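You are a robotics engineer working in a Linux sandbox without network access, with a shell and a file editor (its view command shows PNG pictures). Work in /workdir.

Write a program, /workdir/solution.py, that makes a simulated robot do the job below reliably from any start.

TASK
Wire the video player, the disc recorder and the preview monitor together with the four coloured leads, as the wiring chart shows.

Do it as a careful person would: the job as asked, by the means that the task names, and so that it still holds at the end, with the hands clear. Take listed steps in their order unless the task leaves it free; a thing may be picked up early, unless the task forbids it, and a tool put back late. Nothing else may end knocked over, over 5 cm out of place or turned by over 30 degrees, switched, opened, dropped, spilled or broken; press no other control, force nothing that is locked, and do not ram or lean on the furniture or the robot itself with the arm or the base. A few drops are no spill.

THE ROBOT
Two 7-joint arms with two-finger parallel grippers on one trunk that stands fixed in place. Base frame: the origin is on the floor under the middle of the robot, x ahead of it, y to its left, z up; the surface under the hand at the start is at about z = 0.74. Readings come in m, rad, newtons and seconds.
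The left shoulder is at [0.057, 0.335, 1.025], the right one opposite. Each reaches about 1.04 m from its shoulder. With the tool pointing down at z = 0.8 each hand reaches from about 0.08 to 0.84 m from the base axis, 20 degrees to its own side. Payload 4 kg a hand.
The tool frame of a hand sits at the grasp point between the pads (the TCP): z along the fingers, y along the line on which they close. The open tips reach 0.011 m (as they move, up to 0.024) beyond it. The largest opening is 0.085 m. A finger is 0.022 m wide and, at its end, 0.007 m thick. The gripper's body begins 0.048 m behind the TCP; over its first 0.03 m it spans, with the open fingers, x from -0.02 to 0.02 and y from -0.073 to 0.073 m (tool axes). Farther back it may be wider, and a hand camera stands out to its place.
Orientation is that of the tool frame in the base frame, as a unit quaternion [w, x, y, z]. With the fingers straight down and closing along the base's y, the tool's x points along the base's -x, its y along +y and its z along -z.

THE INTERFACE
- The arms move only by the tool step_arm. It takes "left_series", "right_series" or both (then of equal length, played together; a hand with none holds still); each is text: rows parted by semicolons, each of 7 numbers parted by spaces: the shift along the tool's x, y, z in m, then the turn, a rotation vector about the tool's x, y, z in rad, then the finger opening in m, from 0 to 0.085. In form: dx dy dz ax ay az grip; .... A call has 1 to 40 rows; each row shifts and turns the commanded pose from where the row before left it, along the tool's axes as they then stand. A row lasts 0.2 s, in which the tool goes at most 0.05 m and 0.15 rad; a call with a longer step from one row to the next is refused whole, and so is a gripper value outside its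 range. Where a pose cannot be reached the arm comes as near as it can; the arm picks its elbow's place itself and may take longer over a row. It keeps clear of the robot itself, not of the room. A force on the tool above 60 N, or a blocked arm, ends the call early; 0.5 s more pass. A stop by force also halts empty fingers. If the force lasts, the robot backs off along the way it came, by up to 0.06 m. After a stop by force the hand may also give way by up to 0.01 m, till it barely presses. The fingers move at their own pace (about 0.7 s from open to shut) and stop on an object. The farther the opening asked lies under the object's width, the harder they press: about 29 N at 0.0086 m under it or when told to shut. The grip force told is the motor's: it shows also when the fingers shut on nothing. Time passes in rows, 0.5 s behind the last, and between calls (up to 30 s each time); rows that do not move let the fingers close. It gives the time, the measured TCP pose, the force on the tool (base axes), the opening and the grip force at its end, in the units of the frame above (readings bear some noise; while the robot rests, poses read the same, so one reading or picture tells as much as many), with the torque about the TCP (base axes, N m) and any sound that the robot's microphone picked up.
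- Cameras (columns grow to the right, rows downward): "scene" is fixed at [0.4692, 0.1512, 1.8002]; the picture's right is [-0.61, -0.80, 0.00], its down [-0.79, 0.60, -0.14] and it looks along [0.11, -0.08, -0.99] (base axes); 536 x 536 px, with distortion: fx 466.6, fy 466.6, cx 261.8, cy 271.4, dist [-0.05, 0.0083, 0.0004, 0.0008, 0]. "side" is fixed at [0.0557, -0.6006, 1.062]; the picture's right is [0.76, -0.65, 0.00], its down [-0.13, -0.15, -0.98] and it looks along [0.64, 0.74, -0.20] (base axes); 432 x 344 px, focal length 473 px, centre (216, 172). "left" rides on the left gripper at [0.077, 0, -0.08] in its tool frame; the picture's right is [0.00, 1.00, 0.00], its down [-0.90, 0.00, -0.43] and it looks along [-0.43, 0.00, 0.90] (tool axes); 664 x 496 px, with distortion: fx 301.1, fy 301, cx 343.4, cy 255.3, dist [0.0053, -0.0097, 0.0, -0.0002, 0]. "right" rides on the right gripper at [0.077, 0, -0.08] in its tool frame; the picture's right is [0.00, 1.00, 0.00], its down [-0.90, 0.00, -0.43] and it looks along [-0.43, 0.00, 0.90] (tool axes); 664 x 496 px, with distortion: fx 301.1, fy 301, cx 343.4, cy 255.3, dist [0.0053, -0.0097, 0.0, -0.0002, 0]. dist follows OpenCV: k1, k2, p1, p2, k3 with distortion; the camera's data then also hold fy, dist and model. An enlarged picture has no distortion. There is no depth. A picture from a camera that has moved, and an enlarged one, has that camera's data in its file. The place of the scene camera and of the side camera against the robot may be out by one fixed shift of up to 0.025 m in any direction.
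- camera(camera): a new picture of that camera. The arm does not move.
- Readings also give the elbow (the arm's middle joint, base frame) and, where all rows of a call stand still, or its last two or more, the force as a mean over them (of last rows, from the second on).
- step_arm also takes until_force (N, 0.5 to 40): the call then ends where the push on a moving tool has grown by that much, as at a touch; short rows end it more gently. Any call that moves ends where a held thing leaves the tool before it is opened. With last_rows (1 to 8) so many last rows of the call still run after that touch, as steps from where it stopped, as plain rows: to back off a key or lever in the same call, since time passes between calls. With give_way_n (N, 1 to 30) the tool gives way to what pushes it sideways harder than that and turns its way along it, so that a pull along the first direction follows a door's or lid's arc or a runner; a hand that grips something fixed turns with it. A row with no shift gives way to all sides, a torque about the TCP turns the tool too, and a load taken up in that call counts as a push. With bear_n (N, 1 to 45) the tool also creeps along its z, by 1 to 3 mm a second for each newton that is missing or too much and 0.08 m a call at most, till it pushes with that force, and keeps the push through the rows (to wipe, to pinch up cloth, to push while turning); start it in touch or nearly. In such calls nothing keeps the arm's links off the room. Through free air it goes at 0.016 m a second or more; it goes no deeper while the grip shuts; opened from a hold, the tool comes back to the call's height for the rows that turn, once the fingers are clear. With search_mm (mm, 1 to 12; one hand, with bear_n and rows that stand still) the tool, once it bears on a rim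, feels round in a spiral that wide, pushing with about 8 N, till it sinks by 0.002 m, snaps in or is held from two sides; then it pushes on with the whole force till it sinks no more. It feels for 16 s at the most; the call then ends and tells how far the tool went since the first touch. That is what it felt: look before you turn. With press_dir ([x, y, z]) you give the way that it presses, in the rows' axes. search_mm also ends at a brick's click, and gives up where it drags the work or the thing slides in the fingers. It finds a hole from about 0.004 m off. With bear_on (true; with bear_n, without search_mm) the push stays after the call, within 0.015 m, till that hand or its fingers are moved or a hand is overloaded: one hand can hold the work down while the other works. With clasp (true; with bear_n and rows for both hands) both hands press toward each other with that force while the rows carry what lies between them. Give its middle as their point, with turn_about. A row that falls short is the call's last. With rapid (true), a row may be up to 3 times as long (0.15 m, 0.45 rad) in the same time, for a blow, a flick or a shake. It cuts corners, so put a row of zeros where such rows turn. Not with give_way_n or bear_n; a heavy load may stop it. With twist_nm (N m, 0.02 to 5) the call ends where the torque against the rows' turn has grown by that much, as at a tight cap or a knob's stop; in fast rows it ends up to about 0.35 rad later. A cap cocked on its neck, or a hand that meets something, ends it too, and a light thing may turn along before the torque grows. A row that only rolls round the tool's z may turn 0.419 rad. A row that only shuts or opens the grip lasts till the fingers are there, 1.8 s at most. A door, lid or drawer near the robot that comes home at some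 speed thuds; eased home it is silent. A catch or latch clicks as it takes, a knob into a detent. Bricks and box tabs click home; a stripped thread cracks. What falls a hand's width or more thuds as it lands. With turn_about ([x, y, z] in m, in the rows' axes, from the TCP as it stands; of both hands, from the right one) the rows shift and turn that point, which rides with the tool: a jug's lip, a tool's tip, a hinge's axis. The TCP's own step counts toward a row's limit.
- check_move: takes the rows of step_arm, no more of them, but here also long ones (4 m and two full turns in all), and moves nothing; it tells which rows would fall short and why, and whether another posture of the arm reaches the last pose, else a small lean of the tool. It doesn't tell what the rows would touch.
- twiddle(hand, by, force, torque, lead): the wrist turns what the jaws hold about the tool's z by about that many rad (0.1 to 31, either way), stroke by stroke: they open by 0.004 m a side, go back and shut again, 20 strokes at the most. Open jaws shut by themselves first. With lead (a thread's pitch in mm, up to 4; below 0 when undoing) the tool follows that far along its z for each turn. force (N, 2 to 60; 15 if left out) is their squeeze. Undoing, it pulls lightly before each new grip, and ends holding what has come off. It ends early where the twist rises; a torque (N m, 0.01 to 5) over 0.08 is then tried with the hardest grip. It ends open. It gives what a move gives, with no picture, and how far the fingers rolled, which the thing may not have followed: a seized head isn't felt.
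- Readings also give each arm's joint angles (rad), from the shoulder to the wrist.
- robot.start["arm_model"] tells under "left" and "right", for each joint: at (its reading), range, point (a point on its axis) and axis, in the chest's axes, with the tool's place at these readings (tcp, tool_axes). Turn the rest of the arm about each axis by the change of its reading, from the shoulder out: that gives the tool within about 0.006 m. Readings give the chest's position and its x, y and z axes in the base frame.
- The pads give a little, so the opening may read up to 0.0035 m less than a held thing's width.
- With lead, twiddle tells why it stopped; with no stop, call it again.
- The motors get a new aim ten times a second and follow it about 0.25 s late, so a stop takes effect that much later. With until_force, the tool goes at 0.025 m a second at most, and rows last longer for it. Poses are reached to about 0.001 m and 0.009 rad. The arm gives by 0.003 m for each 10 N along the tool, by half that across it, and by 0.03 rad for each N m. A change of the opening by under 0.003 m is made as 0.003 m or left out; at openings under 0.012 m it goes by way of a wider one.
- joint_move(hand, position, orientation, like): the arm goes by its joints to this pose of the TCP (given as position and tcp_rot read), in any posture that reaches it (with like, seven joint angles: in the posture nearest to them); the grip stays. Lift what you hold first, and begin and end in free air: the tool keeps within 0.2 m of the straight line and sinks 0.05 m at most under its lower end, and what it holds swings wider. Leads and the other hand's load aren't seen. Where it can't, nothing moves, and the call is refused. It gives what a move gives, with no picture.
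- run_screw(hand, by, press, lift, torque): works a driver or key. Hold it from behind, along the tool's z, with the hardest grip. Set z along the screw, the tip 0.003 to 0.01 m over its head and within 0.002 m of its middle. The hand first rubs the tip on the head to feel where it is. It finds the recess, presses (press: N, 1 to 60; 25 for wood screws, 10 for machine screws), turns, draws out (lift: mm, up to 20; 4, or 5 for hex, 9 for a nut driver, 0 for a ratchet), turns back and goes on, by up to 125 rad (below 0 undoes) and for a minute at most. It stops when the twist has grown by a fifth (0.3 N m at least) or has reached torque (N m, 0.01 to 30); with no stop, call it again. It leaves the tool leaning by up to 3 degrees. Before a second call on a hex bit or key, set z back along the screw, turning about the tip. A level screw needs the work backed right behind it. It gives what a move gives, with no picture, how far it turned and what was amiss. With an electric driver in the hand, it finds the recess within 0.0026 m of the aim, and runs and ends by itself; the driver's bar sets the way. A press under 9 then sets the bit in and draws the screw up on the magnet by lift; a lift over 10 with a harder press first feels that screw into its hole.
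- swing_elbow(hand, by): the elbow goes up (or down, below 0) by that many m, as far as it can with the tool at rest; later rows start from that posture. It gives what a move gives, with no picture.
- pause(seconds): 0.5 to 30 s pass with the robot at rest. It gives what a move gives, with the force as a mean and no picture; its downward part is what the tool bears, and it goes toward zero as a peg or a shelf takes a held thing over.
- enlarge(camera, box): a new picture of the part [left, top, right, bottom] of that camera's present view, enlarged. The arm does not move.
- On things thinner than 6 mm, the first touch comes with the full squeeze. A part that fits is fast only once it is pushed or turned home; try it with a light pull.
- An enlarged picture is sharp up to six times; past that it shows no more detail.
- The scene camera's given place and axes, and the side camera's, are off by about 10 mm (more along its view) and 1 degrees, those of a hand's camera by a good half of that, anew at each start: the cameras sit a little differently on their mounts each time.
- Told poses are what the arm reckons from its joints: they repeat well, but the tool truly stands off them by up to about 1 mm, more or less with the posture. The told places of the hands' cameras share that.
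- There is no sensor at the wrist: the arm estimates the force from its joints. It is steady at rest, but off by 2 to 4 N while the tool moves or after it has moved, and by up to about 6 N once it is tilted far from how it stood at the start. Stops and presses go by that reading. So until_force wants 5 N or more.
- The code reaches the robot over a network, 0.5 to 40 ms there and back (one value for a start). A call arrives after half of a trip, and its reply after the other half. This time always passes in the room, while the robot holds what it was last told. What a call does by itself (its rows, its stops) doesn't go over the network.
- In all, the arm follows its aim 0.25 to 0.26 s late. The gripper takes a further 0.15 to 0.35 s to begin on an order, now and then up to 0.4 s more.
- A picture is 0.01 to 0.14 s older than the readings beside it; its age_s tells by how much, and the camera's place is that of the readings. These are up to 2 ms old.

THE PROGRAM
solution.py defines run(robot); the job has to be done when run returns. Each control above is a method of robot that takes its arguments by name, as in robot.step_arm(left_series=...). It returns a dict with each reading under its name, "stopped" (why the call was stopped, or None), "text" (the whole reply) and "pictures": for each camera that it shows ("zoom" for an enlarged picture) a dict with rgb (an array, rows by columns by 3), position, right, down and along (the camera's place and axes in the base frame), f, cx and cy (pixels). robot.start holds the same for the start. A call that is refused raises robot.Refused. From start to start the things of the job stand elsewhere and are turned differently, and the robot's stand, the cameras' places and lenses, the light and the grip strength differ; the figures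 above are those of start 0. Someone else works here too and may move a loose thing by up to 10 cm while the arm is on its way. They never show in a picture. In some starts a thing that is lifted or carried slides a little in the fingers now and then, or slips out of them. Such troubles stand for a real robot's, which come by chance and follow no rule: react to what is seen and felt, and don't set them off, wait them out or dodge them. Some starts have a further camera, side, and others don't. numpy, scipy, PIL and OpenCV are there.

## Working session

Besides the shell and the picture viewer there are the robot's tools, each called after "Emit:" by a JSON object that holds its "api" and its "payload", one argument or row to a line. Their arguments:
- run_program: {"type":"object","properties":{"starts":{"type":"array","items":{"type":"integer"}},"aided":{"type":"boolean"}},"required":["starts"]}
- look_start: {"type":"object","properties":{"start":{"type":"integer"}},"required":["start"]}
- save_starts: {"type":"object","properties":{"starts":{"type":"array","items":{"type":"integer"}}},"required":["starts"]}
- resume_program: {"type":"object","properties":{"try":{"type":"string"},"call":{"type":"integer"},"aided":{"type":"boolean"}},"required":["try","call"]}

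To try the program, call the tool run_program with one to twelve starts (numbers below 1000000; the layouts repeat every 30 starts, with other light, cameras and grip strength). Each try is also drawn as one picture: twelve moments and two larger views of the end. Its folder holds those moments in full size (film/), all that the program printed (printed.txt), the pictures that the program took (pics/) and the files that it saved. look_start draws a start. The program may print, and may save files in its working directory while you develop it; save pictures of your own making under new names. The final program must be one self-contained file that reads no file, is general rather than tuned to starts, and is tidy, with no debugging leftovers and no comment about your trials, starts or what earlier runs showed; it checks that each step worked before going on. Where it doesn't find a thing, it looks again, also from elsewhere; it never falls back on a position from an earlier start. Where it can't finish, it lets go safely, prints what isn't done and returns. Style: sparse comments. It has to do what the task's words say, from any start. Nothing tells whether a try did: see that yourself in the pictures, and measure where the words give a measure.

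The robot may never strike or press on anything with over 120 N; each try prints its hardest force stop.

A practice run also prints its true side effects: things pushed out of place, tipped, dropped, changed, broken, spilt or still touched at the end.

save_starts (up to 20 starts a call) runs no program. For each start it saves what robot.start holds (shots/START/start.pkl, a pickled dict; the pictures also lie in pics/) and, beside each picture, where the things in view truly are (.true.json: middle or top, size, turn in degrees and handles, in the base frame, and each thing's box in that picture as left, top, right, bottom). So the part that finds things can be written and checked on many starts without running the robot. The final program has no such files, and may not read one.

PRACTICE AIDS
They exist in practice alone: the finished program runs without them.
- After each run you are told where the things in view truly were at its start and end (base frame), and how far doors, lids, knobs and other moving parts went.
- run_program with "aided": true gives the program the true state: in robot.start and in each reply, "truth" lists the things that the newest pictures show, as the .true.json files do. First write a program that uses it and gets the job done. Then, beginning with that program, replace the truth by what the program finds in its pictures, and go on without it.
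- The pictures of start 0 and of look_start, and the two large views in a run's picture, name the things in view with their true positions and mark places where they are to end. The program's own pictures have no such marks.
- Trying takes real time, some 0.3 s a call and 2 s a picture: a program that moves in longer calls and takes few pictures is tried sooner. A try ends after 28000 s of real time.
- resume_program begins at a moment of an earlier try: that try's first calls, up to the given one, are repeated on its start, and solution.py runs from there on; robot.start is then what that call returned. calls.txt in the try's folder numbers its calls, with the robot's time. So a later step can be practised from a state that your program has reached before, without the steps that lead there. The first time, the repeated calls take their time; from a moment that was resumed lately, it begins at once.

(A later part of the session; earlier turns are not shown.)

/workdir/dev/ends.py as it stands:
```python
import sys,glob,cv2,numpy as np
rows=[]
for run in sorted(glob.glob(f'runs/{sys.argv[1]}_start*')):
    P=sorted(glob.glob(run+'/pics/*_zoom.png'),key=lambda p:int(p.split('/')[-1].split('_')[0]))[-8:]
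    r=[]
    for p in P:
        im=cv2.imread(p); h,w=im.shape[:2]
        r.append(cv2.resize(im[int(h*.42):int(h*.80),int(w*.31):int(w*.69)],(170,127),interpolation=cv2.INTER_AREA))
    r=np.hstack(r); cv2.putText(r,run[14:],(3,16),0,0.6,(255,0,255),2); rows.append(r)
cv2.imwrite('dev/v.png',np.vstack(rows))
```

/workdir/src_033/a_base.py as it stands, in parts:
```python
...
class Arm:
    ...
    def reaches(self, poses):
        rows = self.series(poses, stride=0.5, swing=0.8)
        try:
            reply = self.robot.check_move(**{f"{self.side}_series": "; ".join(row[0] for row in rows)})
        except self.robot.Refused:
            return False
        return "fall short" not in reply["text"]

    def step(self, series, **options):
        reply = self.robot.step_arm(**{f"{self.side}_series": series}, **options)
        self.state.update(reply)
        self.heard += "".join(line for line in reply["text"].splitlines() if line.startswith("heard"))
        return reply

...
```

View /workdir/dev/v.png

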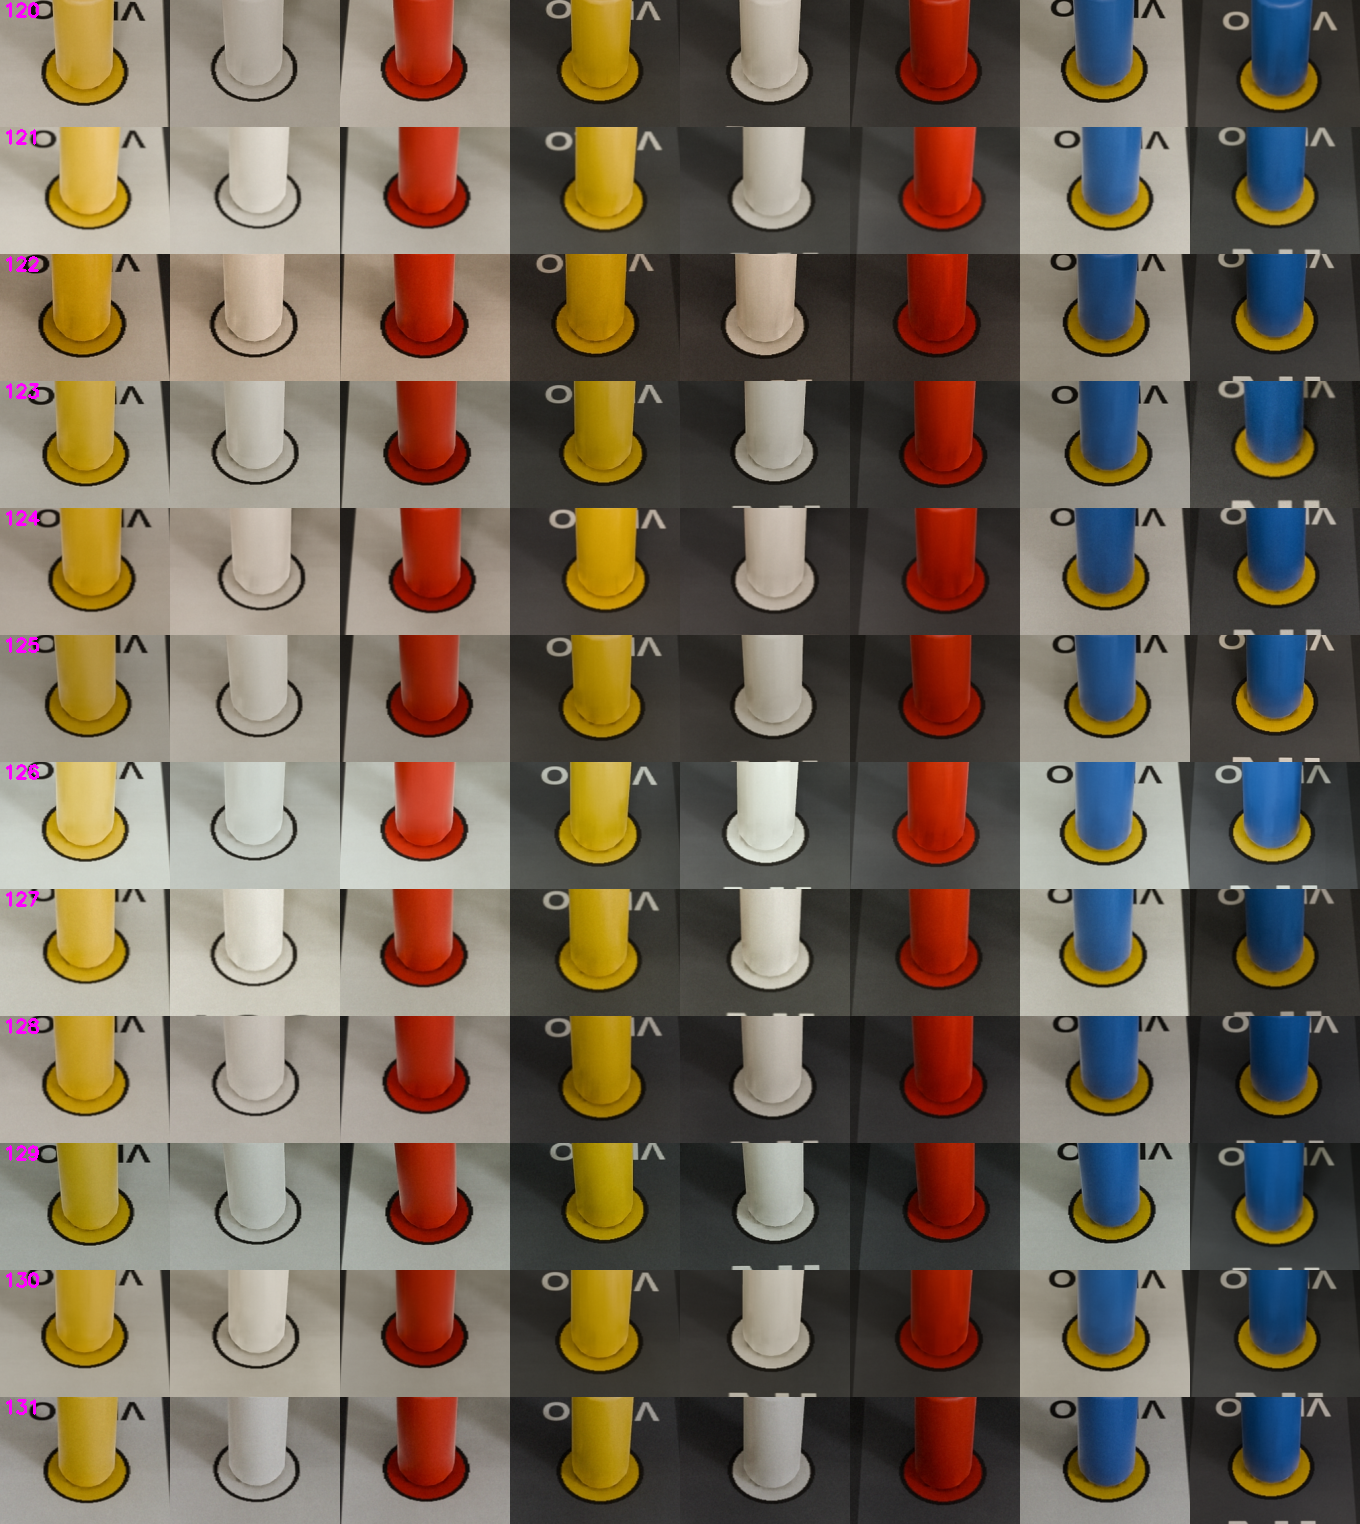

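Emit:
{"api": "run_program", "payload": {
  "starts": [132,133,134,135,136,137,138,139,140]
}}

```text
start 132: the program ran to its end; ended at 450 s after 372 calls; force stops 0; side effects: none; picture: runs/035_start132/film.png
truly, at the start (base frame, m): white phono lead middle [0.487, 0.28, 0.743]; white phono plug middle [0.614, 0.299, 0.746], turned -102.0 degrees; white phono plug middle [0.595, 0.211, 0.746], turned -102.0 degrees; yellow phono lead middle [0.479, 0.044, 0.743]; yellow phono plug middle [0.607, 0.058, 0.746], turned -104.0 degrees; yellow phono plug middle [0.585, -0.029, 0.746], turned -104.0 degrees; red phono lead middle [0.479, -0.194, 0.743]; red phono plug middle [0.56, -0.096, 0.746], turned -59.0 degrees; red phono plug middle [0.606, -0.173, 0.746], turned -60.0 degrees; blue phono lead middle [0.409, -0.312, 0.743]; blue phono plug middle [0.518, -0.248, 0.746], turned -80.0 degrees; blue phono plug middle [0.536, -0.326, 0.746], turned -77.0 degrees; preview monitor middle [0.729, -0.395, 0.83], turned -89.0 degrees; disc recorder middle [0.77, -0.125, 0.779], turned -90.0 degrees; video player middle [0.79, 0.245, 0.786], turned -90.0 degrees
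truly, at the end (base frame, m): white phono lead middle [0.545, 0.07, 0.759]; white phono plug middle [0.661, 0.17, 0.78], turned -90.0 degrees; white phono plug middle [0.647, -0.036, 0.78], turned -90.0 degrees; yellow phono lead middle [0.547, 0.099, 0.758]; yellow phono plug middle [0.662, 0.206, 0.78], turned -90.0 degrees; yellow phono plug middle [0.647, 0.0, 0.78], turned -90.0 degrees; red phono lead middle [0.545, 0.038, 0.761]; red phono plug middle [0.661, 0.134, 0.78], turned -90.0 degrees; red phono plug middle [0.647, -0.072, 0.78], turned -90.0 degrees; blue phono lead middle [0.515, -0.23, 0.758]; blue phono plug middle [0.647, -0.145, 0.78], turned -90.0 degrees; blue phono plug middle [0.595, -0.348, 0.779], turned -88.0 degrees; preview monitor middle [0.729, -0.395, 0.83], turned -89.0 degrees
All four leads are plugged in.

start 133: the program ran to its end; ended at 489 s after 374 calls; force stops 0; side effects: none; picture: runs/035_start133/film.png
truly, at the start (base frame, m): white phono lead middle [0.331, 0.138, 0.74]; white phono plug middle [0.448, 0.187, 0.746], turned -88.0 degrees; white phono plug middle [0.453, 0.098, 0.747], turned -88.0 degrees; yellow phono lead middle [0.43, 0.077, 0.743]; yellow phono plug middle [0.556, 0.102, 0.746], turned -99.0 degrees; yellow phono plug middle [0.542, 0.013, 0.746], turned -99.0 degrees; red phono lead middle [0.456, -0.06, 0.743]; red phono plug middle [0.581, -0.037, 0.746], turned -102.0 degrees; red phono plug middle [0.566, -0.127, 0.746], turned -95.0 degrees; blue phono lead middle [0.412, -0.136, 0.744]; blue phono plug middle [0.531, -0.089, 0.746], turned -90.0 degrees; blue phono plug middle [0.534, -0.18, 0.746], turned -87.0 degrees; video player middle [0.743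, 0.291, 0.786], turned -85.0 degrees
truly, at the end (base frame, m): white phono lead middle [0.523, 0.106, 0.758]; white phono plug middle [0.621, 0.205, 0.78], turned -85.0 degrees; white phono plug middle [0.647, 0.014, 0.78], turned -90.0 degrees; yellow phono lead middle [0.522, 0.136, 0.758]; yellow phono plug middle [0.618, 0.241, 0.78], turned -85.0 degrees; yellow phono plug middle [0.647, 0.05, 0.78], turned -90.0 degrees; red phono lead middle [0.525, 0.062, 0.758]; red phono plug middle [0.624, 0.169, 0.78], turned -85.0 degrees; red phono plug middle [0.647, -0.022, 0.78], turned -90.0 degrees; blue phono lead middle [0.536, -0.193, 0.759]; blue phono plug middle [0.647, -0.095, 0.78], turned -90.0 degrees; blue phono plug middle [0.644, -0.299, 0.779], turned -90.0 degrees; preview monitor middle [0.777, -0.349, 0.83], turned -90.0 degrees; video player middle [0.743, 0.291, 0.786], turned -85.0 degrees
All four leads are plugged in.

start 134: the program ran to its end; ended at 449 s after 371 calls; force stops 0; side effects: none; picture: runs/035_start134/film.png
truly, at the start (base frame, m): white phono lead middle [0.509, 0.225, 0.743]; white phono plug middle [0.588, 0.326, 0.746], turned -59.0 degrees; white phono plug middle [0.635, 0.249, 0.746], turned -58.0 degrees; yellow phono lead middle [0.457, 0.13, 0.744]; yellow phono plug middle [0.575, 0.178, 0.746], turned -89.0 degrees; yellow phono plug middle [0.58, 0.089, 0.746], turned -89.0 degrees; red phono lead middle [0.523, 0.022, 0.743]; red phono plug middle [0.65, 0.042, 0.746], turned -102.0 degrees; red phono plug middle [0.632, -0.046, 0.746], turned -102.0 degrees; blue phono lead middle [0.438, -0.192, 0.743]; blue phono plug middle [0.536, -0.109, 0.746], turned -70.0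 degrees; blue phono plug middle [0.566, -0.193, 0.746], turned -70.0 degrees; video player middle [0.807, 0.337, 0.786], turned -87.0 degrees
truly, at the end (base frame, m): white phono lead middle [0.581, 0.167, 0.758]; white phono plug middle [0.683, 0.255, 0.78], turned -87.0 degrees; white phono plug middle [0.697, 0.064, 0.78], turned -90.0 degrees; yellow phono lead middle [0.579, 0.185, 0.757]; yellow phono plug middle [0.681, 0.291, 0.78], turned -87.0 degrees; yellow phono plug middle [0.697, 0.1, 0.78], turned -90.0 degrees; red phono lead middle [0.579, 0.118, 0.759]; red phono plug middle [0.684, 0.219, 0.78], turned -87.0 degrees; red phono plug middle [0.697, 0.028, 0.78], turned -90.0 degrees; blue phono lead middle [0.592, -0.128, 0.759]; blue phono plug middle [0.697, -0.045, 0.78], turned -90.0 degrees; blue phono plug middle [0.71, -0.234, 0.78], turned -115.0 degrees; preview monitor middle [0.81, -0.336, 0.83], turned -115.0 degrees
All four leads are plugged in.

start 135: the program ran to its end; ended at 546 s after 416 calls; force stops 0; side effects: none; picture: runs/035_start135/film.png
truly, at the start (base frame, m): white phono lead middle [0.426, 0.426, 0.743]; white phono plug middle [0.554, 0.417, 0.746], turned -115.0 degrees; white phono plug middle [0.516, 0.335, 0.746], turned -115.0 degrees; yellow phono lead middle [0.346, 0.107, 0.742]; yellow phono plug middle [0.473, 0.127, 0.746], turned -101.0 degrees; yellow phono plug middle [0.455, 0.04, 0.746], turned -101.0 degrees; red phono lead middle [0.438, -0.054, 0.743]; red phono plug middle [0.53, 0.036, 0.746], turned -66.0 degrees; red phono plug middle [0.567, -0.047, 0.746], turned -66.0 degrees; blue phono lead middle [0.45, -0.198, 0.743]; blue phono plug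 middle [0.547, -0.114, 0.746], turned -70.0 degrees; blue phono plug middle [0.578, -0.198, 0.746], turned -70.0 degrees; video player middle [0.763, 0.389, 0.786], turned -83.0 degrees; disc recorder middle [0.731, 0.014, 0.779], turned -93.0 degrees; preview monitor middle [0.798, -0.275, 0.83], turned -98.0 degrees
truly, at the end (base frame, m): white phono lead middle [0.517, 0.208, 0.761]; white phono plug middle [0.646, 0.298, 0.78], turned -83.0 degrees; white phono plug middle [0.613, 0.11, 0.78], turned -93.0 degrees; yellow phono lead middle [0.518, 0.25, 0.759]; yellow phono plug middle [0.641, 0.333, 0.78], turned -83.0 degrees; yellow phono plug middle [0.615, 0.145, 0.78], turned -93.0 degrees; red phono lead middle [0.521, 0.178, 0.757]; red phono plug middle [0.65, 0.262, 0.78], turned -83.0 degrees; red phono plug middle [0.612, 0.074, 0.78], turned -93.0 degrees; blue phono lead middle [0.535, -0.117, 0.759]; blue phono plug middle [0.608, 0.001, 0.78], turned -93.0 degrees; blue phono plug middle [0.673, -0.208, 0.78], turned -98.0 degrees; video player middle [0.763, 0.389, 0.786], turned -83.0 degrees
All four leads are plugged in.

start 136: the program ran to its end; ended at 531 s after 410 calls; force stops 0; side effects: none; picture: runs/035_start136/film.png
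truly, at the start (base frame, m): white phono lead middle [0.402, 0.143, 0.742]; white phono plug middle [0.501, 0.224, 0.746], turned -71.0 degrees; white phono plug middle [0.53, 0.14, 0.746], turned -71.0 degrees; yellow phono lead middle [0.442, 0.031, 0.743]; yellow phono plug middle [0.555, 0.091, 0.746], turned -83.0 degrees; yellow phono plug middle [0.567, 0.002, 0.746], turned -83.0 degrees; red phono lead middle [0.499, -0.148, 0.743]; red phono plug middle [0.619, -0.111, 0.746], turned -100.0 degrees; red phono plug middle [0.619, -0.203, 0.746], turned -93.0 degrees; blue phono lead middle [0.432, -0.149, 0.744]; blue phono plug middle [0.562, -0.154, 0.746], turned -110.0 degrees; blue phono plug middle [0.527, -0.231, 0.746], turned -110.0 degrees
truly, at the end (base frame, m): white phono lead middle [0.578, 0.049, 0.76]; white phono plug middle [0.683, 0.149, 0.779], turned -89.0 degrees; white phono plug middle [0.697, -0.036, 0.78], turned -90.0 degrees; yellow phono lead middle [0.578, 0.085, 0.758]; yellow phono plug middle [0.683, 0.185, 0.78], turned -89.0 degrees; yellow phono plug middle [0.697, 0.0, 0.78], turned -90.0 degrees; red phono lead middle [0.579, 0.014, 0.758]; red phono plug middle [0.684, 0.113, 0.78], turned -89.0 degrees; red phono plug middle [0.697, -0.072, 0.78], turned -90.0 degrees; blue phono lead middle [0.572, -0.237, 0.758]; blue phono plug middle [0.697, -0.145, 0.78], turned -90.0 degrees; blue phono plug middle [0.662, -0.353, 0.779], turned -91.0 degrees; preview monitor middle [0.795, -0.405, 0.83], turned -91.0 degrees
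All four leads are plugged in.

start 137: the program ran to its end; ended at 563 s after 451 calls; force stops 0; side effects: none; picture: runs/035_start137/film.png
truly, at the start (base frame, m): white phono lead middle [0.331, 0.286, 0.741]; white phono plug middle [0.458, 0.269, 0.746], turned -119.0 degrees; white phono plug middle [0.415, 0.19, 0.746], turned -117.0 degrees; yellow phono lead middle [0.47, 0.288, 0.743]; yellow phono plug middle [0.592, 0.327, 0.746], turned -93.0 degrees; yellow phono plug middle [0.588, 0.237, 0.746], turned -93.0 degrees; red phono lead middle [0.45, 0.0, 0.743]; red phono plug middle [0.546, 0.085, 0.746], turned -69.0 degrees; red phono plug middle [0.578, 0.001, 0.746], turned -69.0 degrees; blue phono lead middle [0.415, -0.157, 0.743]; blue phono plug middle [0.537, -0.118, 0.746], turned -93.0 degrees; blue phono plug middle [0.533, -0.207, 0.746], turned -93.0 degrees; video player middle [0.773, 0.389, 0.786], turned -93.0 degrees; preview monitor middle [0.782, -0.28, 0.83], turned -107.0 degrees
truly, at the end (base frame, m): white phono lead middle [0.544, 0.213, 0.761]; white phono plug middle [0.642, 0.318, 0.78], turned -92.0 degrees; white phono plug middle [0.665, 0.111, 0.78], turned -89.0 degrees; yellow phono lead middle [0.546, 0.25, 0.757]; yellow phono plug middle [0.643, 0.354, 0.78], turned -92.0 degrees; yellow phono plug middle [0.665, 0.147, 0.78], turned -90.0 degrees; red phono lead middle [0.544, 0.171, 0.759]; red phono plug middle [0.64, 0.282, 0.78], turned -92.0 degrees; red phono plug middle [0.665, 0.075, 0.78], turned -90.0 degrees; blue phono lead middle [0.556, -0.089, 0.759]; blue phono plug middle [0.666, 0.002, 0.78], turned -89.0 degrees; blue phono plug middle [0.67, -0.192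, 0.78], turned -107.0 degrees; video player middle [0.773, 0.389, 0.786], turned -93.0 degrees; preview monitor middle [0.782, -0.28, 0.83], turned -107.0 degrees
All four leads are plugged in.

start 138: the program ran to its end; ended at 531 s after 398 calls; force stops 0; side effects: none; picture: runs/035_start138/film.png
truly, at the start (base frame, m): white phono lead middle [0.302, 0.425, 0.743]; white phono plug middle [0.34, 0.547, 0.746], turned -38.0 degrees; white phono plug middle [0.411, 0.492, 0.746], turned -38.0 degrees; yellow phono lead middle [0.345, 0.506, 0.744]; yellow phono plug middle [0.407, 0.618, 0.746], turned -50.0 degrees; yellow phono plug middle [0.465, 0.55, 0.746], turned -50.0 degrees; red phono lead middle [0.571, 0.285, 0.743]; red phono plug middle [0.56, 0.413, 0.746], turned -16.0 degrees; red phono plug middle [0.646, 0.389, 0.746], turned -16.0 degrees; blue phono lead middle [0.67, 0.163, 0.743]; blue phono plug middle [0.719, 0.282, 0.746], turned -43.0 degrees; blue phono plug middle [0.785, 0.221, 0.746], turned -43.0 degrees
truly, at the end (base frame, m): white phono lead middle [0.429, 0.53, 0.76]; white phono plug middle [0.424, 0.654, 0.78], turned -48.0 degrees; white phono plug middle [0.589, 0.538, 0.78], turned -45.0 degrees; yellow phono lead middle [0.413, 0.538, 0.758]; yellow phono plug middle [0.4, 0.681, 0.779], turned -48.0 degrees; yellow phono plug middle [0.564, 0.564, 0.78], turned -45.0 degrees; red phono lead middle [0.458, 0.489, 0.758]; red phono plug middle [0.448, 0.627, 0.78], turned -48.0 degrees; red phono plug middle [0.615, 0.513, 0.78], turned -45.0 degrees; blue phono lead middle [0.686, 0.323, 0.759]; blue phono plug middle [0.666, 0.461, 0.78], turned -45.0 degrees; blue phono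 plug middle [0.841, 0.355, 0.78], turned -50.0 degrees; disc recorder middle [0.739, 0.562, 0.779], turned -45.0 degrees
All four leads are plugged in.

start 139: the program ran to its end; ended at 441 s after 360 calls; force stops 0; side effects: none; picture: runs/035_start139/film.png
truly, at the start (base frame, m): white phono lead middle [0.44, 0.166, 0.743]; white phono plug middle [0.53, 0.238, 0.746], turned -81.0 degrees; white phono plug middle [0.581, 0.152, 0.746], turned -79.0 degrees; yellow phono lead middle [0.436, 0.152, 0.744]; yellow phono plug middle [0.557, 0.199, 0.746], turned -88.0 degrees; yellow phono plug middle [0.556, 0.108, 0.746], turned -89.0 degrees; red phono lead middle [0.423, -0.019, 0.743]; red phono plug middle [0.55, 0.002, 0.746], turned -101.0 degrees; red phono plug middle [0.532, -0.086, 0.746], turned -101.0 degrees; blue phono lead middle [0.519, -0.259, 0.743]; blue phono plug middle [0.634, -0.204, 0.746], turned -85.0 degrees; blue phono plug middle [0.642, -0.294, 0.746], turned -85.0 degrees; video player middle [0.761, 0.361, 0.786], turned -83.0 degrees; disc recorder middle [0.785, -0.017, 0.779], turned -90.0 degrees
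truly, at the end (base frame, m): white phono lead middle [0.542, 0.167, 0.759]; white phono plug middle [0.643, 0.271, 0.78], turned -83.0 degrees; white phono plug middle [0.662, 0.072, 0.78], turned -90.0 degrees; yellow phono lead middle [0.541, 0.194, 0.758]; yellow phono plug middle [0.639, 0.307, 0.78], turned -83.0 degrees; yellow phono plug middle [0.662, 0.108, 0.78], turned -90.0 degrees; red phono lead middle [0.543, 0.13, 0.76]; red phono plug middle [0.647, 0.235, 0.78], turned -83.0 degrees; red phono plug middle [0.662, 0.036, 0.78], turned -90.0 degrees; blue phono lead middle [0.584, -0.151, 0.759]; blue phono plug middle [0.662, -0.037, 0.78], turned -90.0 degrees; blue phono plug middle [0.72, -0.243, 0.78], turned -91.0 degrees; video player middle [0.761, 0.361, 0.786], turned -83.0 degrees
All four leads are plugged in.

start 140: the program ran to its end; ended at 455 s after 364 calls; force stops 0; side effects: none; picture: runs/035_start140/film.png
truly, at the start (base frame, m): white phono lead middle [0.476, 0.211, 0.743]; white phono plug middle [0.556, 0.309, 0.746], turned -57.0 degrees; white phono plug middle [0.605, 0.233, 0.746], turned -57.0 degrees; yellow phono lead middle [0.39, 0.074, 0.743]; yellow phono plug middle [0.486, 0.16, 0.746], turned -69.0 degrees; yellow phono plug middle [0.518, 0.076, 0.746], turned -69.0 degrees; red phono lead middle [0.473, -0.069, 0.743]; red phono plug middle [0.587, -0.01, 0.746], turned -83.0 degrees; red phono plug middle [0.598, -0.099, 0.746], turned -83.0 degrees; blue phono lead middle [0.399, -0.135, 0.744]; blue phono plug middle [0.522, -0.098, 0.746], turned -93.0 degrees; blue phono plug middle [0.517, -0.187, 0.746], turned -93.0 degrees; preview monitor middle [0.752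, -0.333, 0.83], turned -110.0 degrees; disc recorder middle [0.767, -0.021, 0.779], turned -96.0 degrees; video player middle [0.789, 0.345, 0.786], turned -91.0 degrees
truly, at the end (base frame, m): white phono lead middle [0.546, 0.184, 0.759]; white phono plug middle [0.661, 0.27, 0.78], turned -91.0 degrees; white phono plug middle [0.654, 0.081, 0.78], turned -96.0 degrees; yellow phono lead middle [0.547, 0.218, 0.76]; yellow phono plug middle [0.661, 0.306, 0.78], turned -90.0 degrees; yellow phono plug middle [0.658, 0.116, 0.78], turned -96.0 degrees; red phono lead middle [0.544, 0.146, 0.758]; red phono plug middle [0.66, 0.234, 0.78], turned -91.0 degrees; red phono plug middle [0.65, 0.045, 0.78], turned -96.0 degrees; blue phono lead middle [0.535, -0.121, 0.76]; blue phono plug middle [0.643, -0.028, 0.78], turned -96.0 degrees; blue phono plug middle [0.643, -0.241, 0.78], turned -109.0 degrees; preview monitor middle [0.752, -0.333, 0.83], turned -110.0 degrees
All four leads are plugged in.
```

Emit:
{"api": "run_program", "payload": {
  "starts": [141,142,143,144,145,146,147,148,149]
}}

```text
start 141: the program ran to its end; ended at 488 s after 397 calls; force stops 0; side effects: none; picture: runs/036_start141/film.png
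truly, at the start (base frame, m): white phono lead middle [0.403, 0.175, 0.742]; white phono plug middle [0.534, 0.182, 0.746], turned -106.0 degrees; white phono plug middle [0.503, 0.097, 0.747], turned -107.0 degrees; yellow phono lead middle [0.494, 0.087, 0.743]; yellow phono plug middle [0.615, 0.131, 0.746], turned -91.0 degrees; yellow phono plug middle [0.614, 0.041, 0.746], turned -91.0 degrees; red phono lead middle [0.524, -0.08, 0.743]; red phono plug middle [0.625, -0.001, 0.746], turned -72.0 degrees; red phono plug middle [0.652, -0.086, 0.746], turned -72.0 degrees; blue phono lead middle [0.489, -0.22, 0.743]; blue phono plug middle [0.592, -0.145, 0.746], turned -74.0 degrees; blue phono plug middle [0.617, -0.231, 0.746], turned -74.0 degrees; preview monitor middle [0.823, -0.349, 0.83], turned -93.0 degrees; disc recorder middle [0.82, -0.075, 0.779], turned -90.0 degrees
truly, at the end (base frame, m): white phono lead middle [0.58, 0.11, 0.76]; white phono plug middle [0.686, 0.197, 0.78], turned -83.0 degrees; white phono plug middle [0.697, 0.014, 0.78], turned -90.0 degrees; yellow phono lead middle [0.579, 0.123, 0.758]; yellow phono plug middle [0.682, 0.233, 0.78], turned -82.0 degrees; yellow phono plug middle [0.697, 0.05, 0.78], turned -90.0 degrees; red phono lead middle [0.581, 0.063, 0.759]; red phono plug middle [0.691, 0.162, 0.78], turned -83.0 degrees; red phono plug middle [0.697, -0.022, 0.78], turned -90.0 degrees; blue phono lead middle [0.584, -0.193, 0.759]; blue phono plug middle [0.696, -0.095, 0.78], turned -90.0 degrees; blue phono plug middle [0.693, -0.291, 0.78], turned -93.0 degrees
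All four leads are plugged in.

start 142: the program ran to its end; ended at 575 s after 432 calls; force stops 0; side effects: none; picture: runs/036_start142/film.png
truly, at the start (base frame, m): white phono lead middle [0.418, 0.133, 0.743]; white phono plug middle [0.528, 0.198, 0.746], turned -80.0 degrees; white phono plug middle [0.544, 0.11, 0.746], turned -80.0 degrees; yellow phono lead middle [0.476, -0.084, 0.745]; yellow phono plug middle [0.569, -0.001, 0.746], turned -68.0 degrees; yellow phono plug middle [0.605, -0.077, 0.746], turned -68.0 degrees; red phono lead middle [0.533, -0.065, 0.743]; red phono plug middle [0.659, -0.039, 0.746], turned -98.0 degrees; red phono plug middle [0.646, -0.128, 0.746], turned -98.0 degrees; blue phono lead middle [0.524, -0.238, 0.743]; blue phono plug middle [0.648, -0.206, 0.746], turned -96.0 degrees; blue phono plug middle [0.638, -0.296, 0.746], turned -96.0 degrees; preview monitor middle [0.796, -0.454, 0.83], turned -89.0 degrees
truly, at the end (base frame, m): white phono lead middle [0.588, 0.022, 0.761]; white phono plug middle [0.697, 0.122, 0.78], turned -92.0 degrees; white phono plug middle [0.697, -0.086, 0.78], turned -90.0 degrees; yellow phono lead middle [0.589, 0.056, 0.759]; yellow phono plug middle [0.699, 0.157, 0.78], turned -92.0 degrees; yellow phono plug middle [0.697, -0.05, 0.78], turned -90.0 degrees; red phono lead middle [0.589, -0.014, 0.756]; red phono plug middle [0.696, 0.086, 0.78], turned -92.0 degrees; red phono plug middle [0.697, -0.122, 0.78], turned -90.0 degrees; blue phono lead middle [0.573, -0.289, 0.759]; blue phono plug middle [0.697, -0.195, 0.78], turned -90.0 degrees; blue phono plug middle [0.662, -0.406, 0.78], turned -89.0 degrees; preview monitor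 middle [0.796, -0.454, 0.83], turned -89.0 degrees
All four leads are plugged in.

start 143: the program ran to its end; ended at 497 s after 400 calls; force stops 0; side effects: none; picture: runs/036_start143/film.png
truly, at the start (base frame, m): white phono lead middle [0.475, 0.256, 0.743]; white phono plug middle [0.594, 0.303, 0.746], turned -89.0 degrees; white phono plug middle [0.595, 0.213, 0.746], turned -89.0 degrees; yellow phono lead middle [0.472, 0.085, 0.743]; yellow phono plug middle [0.593, 0.139, 0.746], turned -86.0 degrees; yellow phono plug middle [0.591, 0.05, 0.746], turned -85.0 degrees; red phono lead middle [0.486, 0.003, 0.745]; red phono plug middle [0.603, -0.046, 0.746], turned -130.0 degrees; red phono plug middle [0.547, -0.11, 0.746], turned -135.0 degrees; blue phono lead middle [0.511, -0.209, 0.743]; blue phono plug middle [0.626, -0.151, 0.746], turned -84.0 degrees; blue phono plug middle [0.636, -0.24, 0.746], turned -83.0 degrees; video player middle [0.803, 0.304, 0.786], turned -85.0 degrees; disc recorder middle [0.808, -0.066, 0.779], turned -85.0 degrees
truly, at the end (base frame, m): white phono lead middle [0.57, 0.107, 0.76]; white phono plug middle [0.682, 0.217, 0.779], turned -85.0 degrees; white phono plug middle [0.677, 0.011, 0.78], turned -85.0 degrees; yellow phono lead middle [0.567, 0.144, 0.758]; yellow phono plug middle [0.679, 0.253, 0.78], turned -85.0 degrees; yellow phono plug middle [0.674, 0.047, 0.78], turned -85.0 degrees; red phono lead middle [0.574, 0.076, 0.76]; red phono plug middle [0.685, 0.181, 0.78], turned -85.0 degrees; red phono plug middle [0.681, -0.025, 0.78], turned -85.0 degrees; blue phono lead middle [0.616, -0.196, 0.76]; blue phono plug middle [0.688, -0.097, 0.78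], turned -84.0 degrees; blue phono plug middle [0.76, -0.282, 0.78], turned -115.0 degrees
All four leads are plugged in.

start 144: the program ran to its end; ended at 488 s after 384 calls; force stops 0; side effects: none; picture: runs/036_start144/film.png
truly, at the start (base frame, m): white phono lead middle [0.419, 0.258, 0.743]; white phono plug middle [0.544, 0.225, 0.746], turned -125.0 degrees; white phono plug middle [0.492, 0.152, 0.746], turned -125.0 degrees; yellow phono lead middle [0.468, 0.081, 0.743]; yellow phono plug middle [0.597, 0.073, 0.746], turned -114.0 degrees; yellow phono plug middle [0.56, -0.009, 0.746], turned -114.0 degrees; red phono lead middle [0.523, -0.131, 0.743]; red phono plug middle [0.649, -0.108, 0.746], turned -100.0 degrees; red phono plug middle [0.634, -0.196, 0.746], turned -100.0 degrees; blue phono lead middle [0.532, -0.324, 0.743]; blue phono plug middle [0.658, -0.305, 0.746], turned -102.0 degrees; blue phono plug middle [0.64, -0.393, 0.746], turned -102.0 degrees; preview monitor middle [0.842, -0.415, 0.83], turned -103.0 degrees; disc recorder middle [0.821, -0.117, 0.779], turned -88.0 degrees
truly, at the end (base frame, m): white phono lead middle [0.585, 0.063, 0.76]; white phono plug middle [0.697, 0.164, 0.779], turned -90.0 degrees; white phono plug middle [0.696, -0.031, 0.78], turned -89.0 degrees; yellow phono lead middle [0.585, 0.104, 0.758]; yellow phono plug middle [0.697, 0.2, 0.78], turned -90.0 degrees; yellow phono plug middle [0.695, 0.004, 0.78], turned -89.0 degrees; red phono lead middle [0.586, 0.032, 0.759]; red phono plug middle [0.697, 0.128, 0.78], turned -90.0 degrees; red phono plug middle [0.697, -0.068, 0.78], turned -89.0 degrees; blue phono lead middle [0.6, -0.237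, 0.759]; blue phono plug middle [0.699, -0.141, 0.78], turned -88.0 degrees; blue phono plug middle [0.724, -0.336, 0.779], turned -103.0 degrees
All four leads are plugged in.

start 145: the program ran to its end; ended at 483 s after 386 calls; force stops 0; side effects: none; picture: runs/036_start145/film.png
truly, at the start (base frame, m): white phono lead middle [0.402, 0.164, 0.743]; white phono plug middle [0.529, 0.183, 0.746], turned -102.0 degrees; white phono plug middle [0.51, 0.095, 0.746], turned -102.0 degrees; yellow phono lead middle [0.489, -0.062, 0.743]; yellow phono plug middle [0.572, 0.031, 0.746], turned -58.0 degrees; yellow phono plug middle [0.62, -0.046, 0.746], turned -58.0 degrees; red phono lead middle [0.444, -0.181, 0.743]; red phono plug middle [0.536, -0.092, 0.746], turned -66.0 degrees; red phono plug middle [0.572, -0.174, 0.746], turned -66.0 degrees; blue phono lead middle [0.486, -0.36, 0.743]; blue phono plug middle [0.613, -0.379, 0.746], turned -119.0 degrees; blue phono plug middle [0.569, -0.458, 0.746], turned -119.0 degrees
truly, at the end (base frame, m): white phono lead middle [0.534, -0.004, 0.761]; white phono plug middle [0.639, 0.105, 0.78], turned -85.0 degrees; white phono plug middle [0.65, -0.099, 0.78], turned -90.0 degrees; yellow phono lead middle [0.533, 0.034, 0.758]; yellow phono plug middle [0.636, 0.141, 0.78], turned -85.0 degrees; yellow phono plug middle [0.65, -0.063, 0.78], turned -90.0 degrees; red phono lead middle [0.536, -0.035, 0.759]; red phono plug middle [0.643, 0.07, 0.78], turned -85.0 degrees; red phono plug middle [0.65, -0.135, 0.78], turned -90.0 degrees; blue phono lead middle [0.562, -0.315, 0.759]; blue phono plug middle [0.65, -0.208, 0.78], turned -90.0 degrees; blue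 phono plug middle [0.692, -0.409, 0.78], turned -92.0 degrees
All four leads are plugged in.

start 146: the program ran to its end; ended at 491 s after 400 calls; force stops 0; side effects: none; picture: runs/036_start146/film.png
truly, at the start (base frame, m): white phono lead middle [0.446, 0.418, 0.743]; white phono plug middle [0.574, 0.401, 0.746], turned -118.0 degrees; white phono plug middle [0.531, 0.322, 0.746], turned -118.0 degrees; yellow phono lead middle [0.395, 0.156, 0.743]; yellow phono plug middle [0.51, 0.212, 0.746], turned -85.0 degrees; yellow phono plug middle [0.519, 0.122, 0.746], turned -85.0 degrees; red phono lead middle [0.414, 0.036, 0.743]; red phono plug middle [0.54, 0.063, 0.746], turned -98.0 degrees; red phono plug middle [0.527, -0.026, 0.746], turned -98.0 degrees; blue phono lead middle [0.414, -0.175, 0.743]; blue phono plug middle [0.532, -0.125, 0.746], turned -87.0 degrees; blue phono plug middle [0.536, -0.214, 0.746], turned -87.0 degrees; video player middle [0.763, 0.385, 0.786], turned -92.0 degrees
truly, at the end (base frame, m): white phono lead middle [0.511, 0.221, 0.76]; white phono plug middle [0.632, 0.314, 0.78], turned -92.0 degrees; white phono plug middle [0.61, 0.118, 0.78], turned -91.0 degrees; yellow phono lead middle [0.512, 0.259, 0.758]; yellow phono plug middle [0.634, 0.35, 0.78], turned -92.0 degrees; yellow phono plug middle [0.611, 0.154, 0.78], turned -91.0 degrees; red phono lead middle [0.51, 0.189, 0.759]; red phono plug middle [0.631, 0.278, 0.78], turned -92.0 degrees; red phono plug middle [0.61, 0.082, 0.78], turned -91.0 degrees; blue phono lead middle [0.537, -0.095, 0.759]; blue phono plug middle [0.609, 0.009, 0.78], turned -90.0 degrees; blue phono plug middle [0.68, -0.189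, 0.78], turned -107.0 degrees; video player middle [0.763, 0.385, 0.786], turned -92.0 degrees; preview monitor middle [0.792, -0.276, 0.83], turned -107.0 degrees
All four leads are plugged in.

start 147: the program ran to its end; ended at 513 s after 392 calls; force stops 0; side effects: none; picture: runs/036_start147/film.png
truly, at the start (base frame, m): white phono lead middle [0.441, 0.195, 0.743]; white phono plug middle [0.564, 0.231, 0.746], turned -94.0 degrees; white phono plug middle [0.557, 0.141, 0.746], turned -94.0 degrees; yellow phono lead middle [0.371, -0.174, 0.743]; yellow phono plug middle [0.466, -0.088, 0.746], turned -68.0 degrees; yellow phono plug middle [0.5, -0.172, 0.746], turned -69.0 degrees; red phono lead middle [0.464, -0.206, 0.743]; red phono plug middle [0.57, -0.135, 0.746], turned -76.0 degrees; red phono plug middle [0.592, -0.223, 0.746], turned -77.0 degrees; blue phono lead middle [0.497, -0.434, 0.743]; blue phono plug middle [0.604, -0.363, 0.746], turned -77.0 degrees; blue phono plug middle [0.624, -0.451, 0.746], turned -77.0 degrees; preview monitor middle [0.798, -0.468, 0.83], turned -98.0 degrees; video player middle [0.777, 0.195, 0.786], turned -90.0 degrees; disc recorder middle [0.776, -0.175, 0.779], turned -88.0 degrees
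truly, at the end (base frame, m): white phono lead middle [0.541, 0.012, 0.758]; white phono plug middle [0.65, 0.118, 0.78], turned -90.0 degrees; white phono plug middle [0.651, -0.089, 0.78], turned -89.0 degrees; yellow phono lead middle [0.54, 0.046, 0.76]; yellow phono plug middle [0.649, 0.155, 0.779], turned -90.0 degrees; yellow phono plug middle [0.65, -0.053, 0.78], turned -88.0 degrees; red phono lead middle [0.542, -0.022, 0.759]; red phono plug middle [0.65, 0.082, 0.78], turned -90.0 degrees; red phono plug middle [0.652, -0.125, 0.78], turned -88.0 degrees; blue phono lead middle [0.553, -0.304, 0.759]; blue phono plug middle [0.654, -0.198, 0.78], turned -88.0 degrees; blue phono plug middle [0.673, -0.401, 0.78], turned -98.0 degrees; preview monitor middle [0.799, -0.468, 0.83], turned -98.0 degrees
Trying again: the plug has slipped out of the fingers
All four leads are plugged in.

start 148: the program ran to its end; ended at 462 s after 370 calls; force stops 0; side effects: none; picture: runs/036_start148/film.png
truly, at the start (base frame, m): white phono lead middle [0.4, 0.258, 0.744]; white phono plug middle [0.504, 0.331, 0.746], turned -74.0 degrees; white phono plug middle [0.528, 0.245, 0.746], turned -80.0 degrees; yellow phono lead middle [0.439, 0.2, 0.743]; yellow phono plug middle [0.567, 0.198, 0.746], turned -112.0 degrees; yellow phono plug middle [0.534, 0.114, 0.746], turned -112.0 degrees; red phono lead middle [0.434, -0.035, 0.743]; red phono plug middle [0.53, 0.051, 0.746], turned -68.0 degrees; red phono plug middle [0.563, -0.032, 0.746], turned -68.0 degrees; blue phono lead middle [0.522, -0.276, 0.743]; blue phono plug middle [0.631, -0.208, 0.746], turned -79.0 degrees; blue phono plug middle [0.648, -0.297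, 0.746], turned -79.0 degrees; preview monitor middle [0.825, -0.311, 0.83], turned -91.0 degrees; disc recorder middle [0.77, -0.025, 0.779], turned -90.0 degrees
truly, at the end (base frame, m): white phono lead middle [0.526, 0.157, 0.759]; white phono plug middle [0.622, 0.271, 0.78], turned -85.0 degrees; white phono plug middle [0.647, 0.064, 0.78], turned -90.0 degrees; yellow phono lead middle [0.525, 0.189, 0.759]; yellow phono plug middle [0.619, 0.307, 0.78], turned -85.0 degrees; yellow phono plug middle [0.647, 0.1, 0.78], turned -90.0 degrees; red phono lead middle [0.526, 0.126, 0.761]; red phono plug middle [0.625, 0.235, 0.78], turned -85.0 degrees; red phono plug middle [0.647, 0.028, 0.78], turned -90.0 degrees; blue phono lead middle [0.563, -0.16, 0.759]; blue phono plug middle [0.647, -0.045, 0.78], turned -90.0 degrees; blue phono plug middle [0.693, -0.26, 0.78], turned -91.0 degrees; video player middle [0.743, 0.358, 0.786], turned -85.0 degrees
All four leads are plugged in.

start 149: the program ran to its end; ended at 542 s after 416 calls; force stops 0; side effects: none; picture: runs/036_start149/film.png
truly, at the start (base frame, m): white phono lead middle [0.271, 0.414, 0.741]; white phono plug middle [0.363, 0.503, 0.746], turned -65.0 degrees; white phono plug middle [0.396, 0.426, 0.747], turned -66.0 degrees; yellow phono lead middle [0.373, 0.429, 0.743]; yellow phono plug middle [0.476, 0.505, 0.746], turned -74.0 degrees; yellow phono plug middle [0.5, 0.418, 0.746], turned -74.0 degrees; red phono lead middle [0.533, 0.301, 0.743]; red phono plug middle [0.585, 0.419, 0.746], turned -44.0 degrees; red phono plug middle [0.65, 0.356, 0.746], turned -44.0 degrees; blue phono lead middle [0.694, 0.105, 0.743]; blue phono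 plug middle [0.68, 0.232, 0.746], turned -15.0 degrees; blue phono plug middle [0.768, 0.21, 0.746], turned -15.0 degrees; video player middle [0.487, 0.778, 0.786], turned -39.0 degrees
truly, at the end (base frame, m): white phono lead middle [0.461, 0.479, 0.761]; white phono plug middle [0.467, 0.63, 0.78], turned -38.0 degrees; white phono plug middle [0.61, 0.488, 0.78], turned -45.0 degrees; yellow phono lead middle [0.44, 0.499, 0.758]; yellow phono plug middle [0.439, 0.653, 0.78], turned -38.0 degrees; yellow phono plug middle [0.584, 0.514, 0.78], turned -45.0 degrees; red phono lead middle [0.487, 0.456, 0.76]; red phono plug middle [0.495, 0.608, 0.78], turned -38.0 degrees; red phono plug middle [0.635, 0.463, 0.78], turned -45.0 degrees; blue phono lead middle [0.717, 0.283, 0.759]; blue phono plug middle [0.687, 0.411, 0.78], turned -45.0 degrees; blue phono plug middle [0.877, 0.326, 0.78], turned -59.0 degrees; disc recorder middle [0.759, 0.512, 0.779], turned -45.0 degrees; video player middle [0.487, 0.778, 0.786], turned -39.0 degrees
All four leads are plugged in.
```

```bash
cd /workdir; python dev/ends.py 035; cp dev/v.png dev/v1.png; python dev/ends.py 036; cat runs/036_start147/printed.txt; awk '{print $1, $2, $4}' runs/036_start147/calls.txt | sed -n '90,260p' | tr '\n' ';' | sed 's/step_arm/s/g; s/check_move/c/g; s/enlarge/E/g'; head -c 600 runs/036_start147/pics/$(ls runs/036_start147/pics | sed -n 60p)
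```

```text
Trying again: the plug has slipped out of the fingers
All four leads are plugged in.
90 127.8 s;91 128.9 s;92 130.6 s;93 130.6 E;94 133.7 s;95 133.8 c;96 136.1 s;97 136.1 E;98 138.5 s;99 138.5 c;100 140.8 s;101 140.8 E;102 143.5 s;103 143.5 c;104 147.6 s;105 147.6 E;106 149.0 s;107 150.3 s;108 151.0 s;109 152.3 s;110 152.3 c;111 157.5 s;112 157.5 E;113 161.7 s;114 161.7 E;115 161.7 E;116 162.8 s;117 164.7 s;118 165.6 s;119 166.5 s;120 168.8 s;121 169.5 s;122 170.2 s;123 171.9 s;124 173.6 s;125 174.3 s;126 175.2 s;127 176.4 s;128 177.9 s;129 177.9 E;130 177.9 c;131 180.2 s;132 180.2 E;133 183.3 s;134 183.3 c;135 185.7 s;136 185.7 E;137 185.9 c;138 188.3 s;139 188.3 E;140 189.5 s;141 190.8 s;142 191.5 s;143 192.6 s;144 192.6 c;145 205.7 s;146 205.7 E;147 209.8 s;148 209.9 E;149 209.9 E;150 210.8 s;151 211.9 s;152 212.9 s;153 213.8 s;154 216.1 s;155 216.8 s;156 217.5 s;157 218.2 s;158 219.9 s;159 221.6 s;160 222.3 s;161 224.0 s;162 226.5 s;163 228.0 s;164 228.0 E;165 228.0 c;166 230.7 s;167 230.8 E;168 231.0 c;169 234.0 s;170 234.0 E;171 235.3 s;172 236.6 s;173 237.3 s;174 238.4 s;175 238.4 c;176 245.4 s;177 245.5 E;178 249.7 s;179 249.8 E;180 249.8 E;181 250.9 s;182 252.0 s;183 252.9 s;184 253.8 s;185 256.1 s;186 256.8 s;187 257.5 s;188 259.3 s;189 260.0 s;190 261.8 s;191 262.5 s;192 263.4 s;193 264.6 s;194 266.1 s;195 266.1 E;196 266.1 c;197 268.3 s;198 268.3 E;199 268.5 c;200 270.8 s;201 270.8 E;202 271.1 c;203 273.6 s;204 273.6 E;205 274.8 s;206 276.1 s;207 276.8 s;208 277.9 s;209 282.6 s;210 283.7 s;211 289.1 s;212 289.1 c;213 292.0 s;214 292.0 E;215 294.5 s;216 294.5 c;217 298.5 s;218 298.5 E;219 299.7 s;220 301.7 s;221 302.4 s;222 303.5 s;223 303.6 c;224 307.9 s;225 309.0 s;226 310.8 s;227 314.8 s;228 314.8 c;229 317.1 s;230 317.1 E;231 317.6 c;232 320.5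 s;233 320.5 E;234 321.7 s;235 323.0 s;236 323.7 s;237 324.8 s;238 324.8 c;239 330.9 s;240 330.9 E;241 335.1 s;242 335.1 E;243 335.2 E;244 336.1 s;245 337.2 s;246 338.1 s;247 339.0 s;248 341.4 s;249 342.1 s;250 342.8 s;251 343.5 s;252 345.2 s;253 346.9 s;254 347.6 s;255 348.5 s;256 349.6 s;257 351.1 s;258 351.1 E;259 351.2 c;260 353.3 s;�PNG

IHDR����)?IDATx^L��fYr]���DV.dw�^Df2=�~���$Ӌt�j�D�XHU@f��h�1|�DTe���o��2}�/_k��_�������w߿����û��޽�����w�޿��Ǉw�>|���Ǐ�߿��n}�i�~������ǻ?^>���߽������p?���7��������{����o�紐|�;죯_�}x����G.������~�;���>r�w��=���?^�|}��>n��l#�5߾���Ӿ��Ç��_��I?������w_�}���çOw�o����ؘ������~r��۷���f�_|دv���n����o�75��	o"�w�>�S�#;����׏���_l��eb{� ��k{��I�������w���"�|7�}�ۏ�dOQ�?쳍����7�Mg������ϟ��	�۷o�z���?��߿�����˧�_��/�U��L�������ş�J|:~�7�/�������{�n���O�_>O_JgLޏ��������a�}�����g�>}�e�҆;��c7�	���<���~|�}2���F6
```

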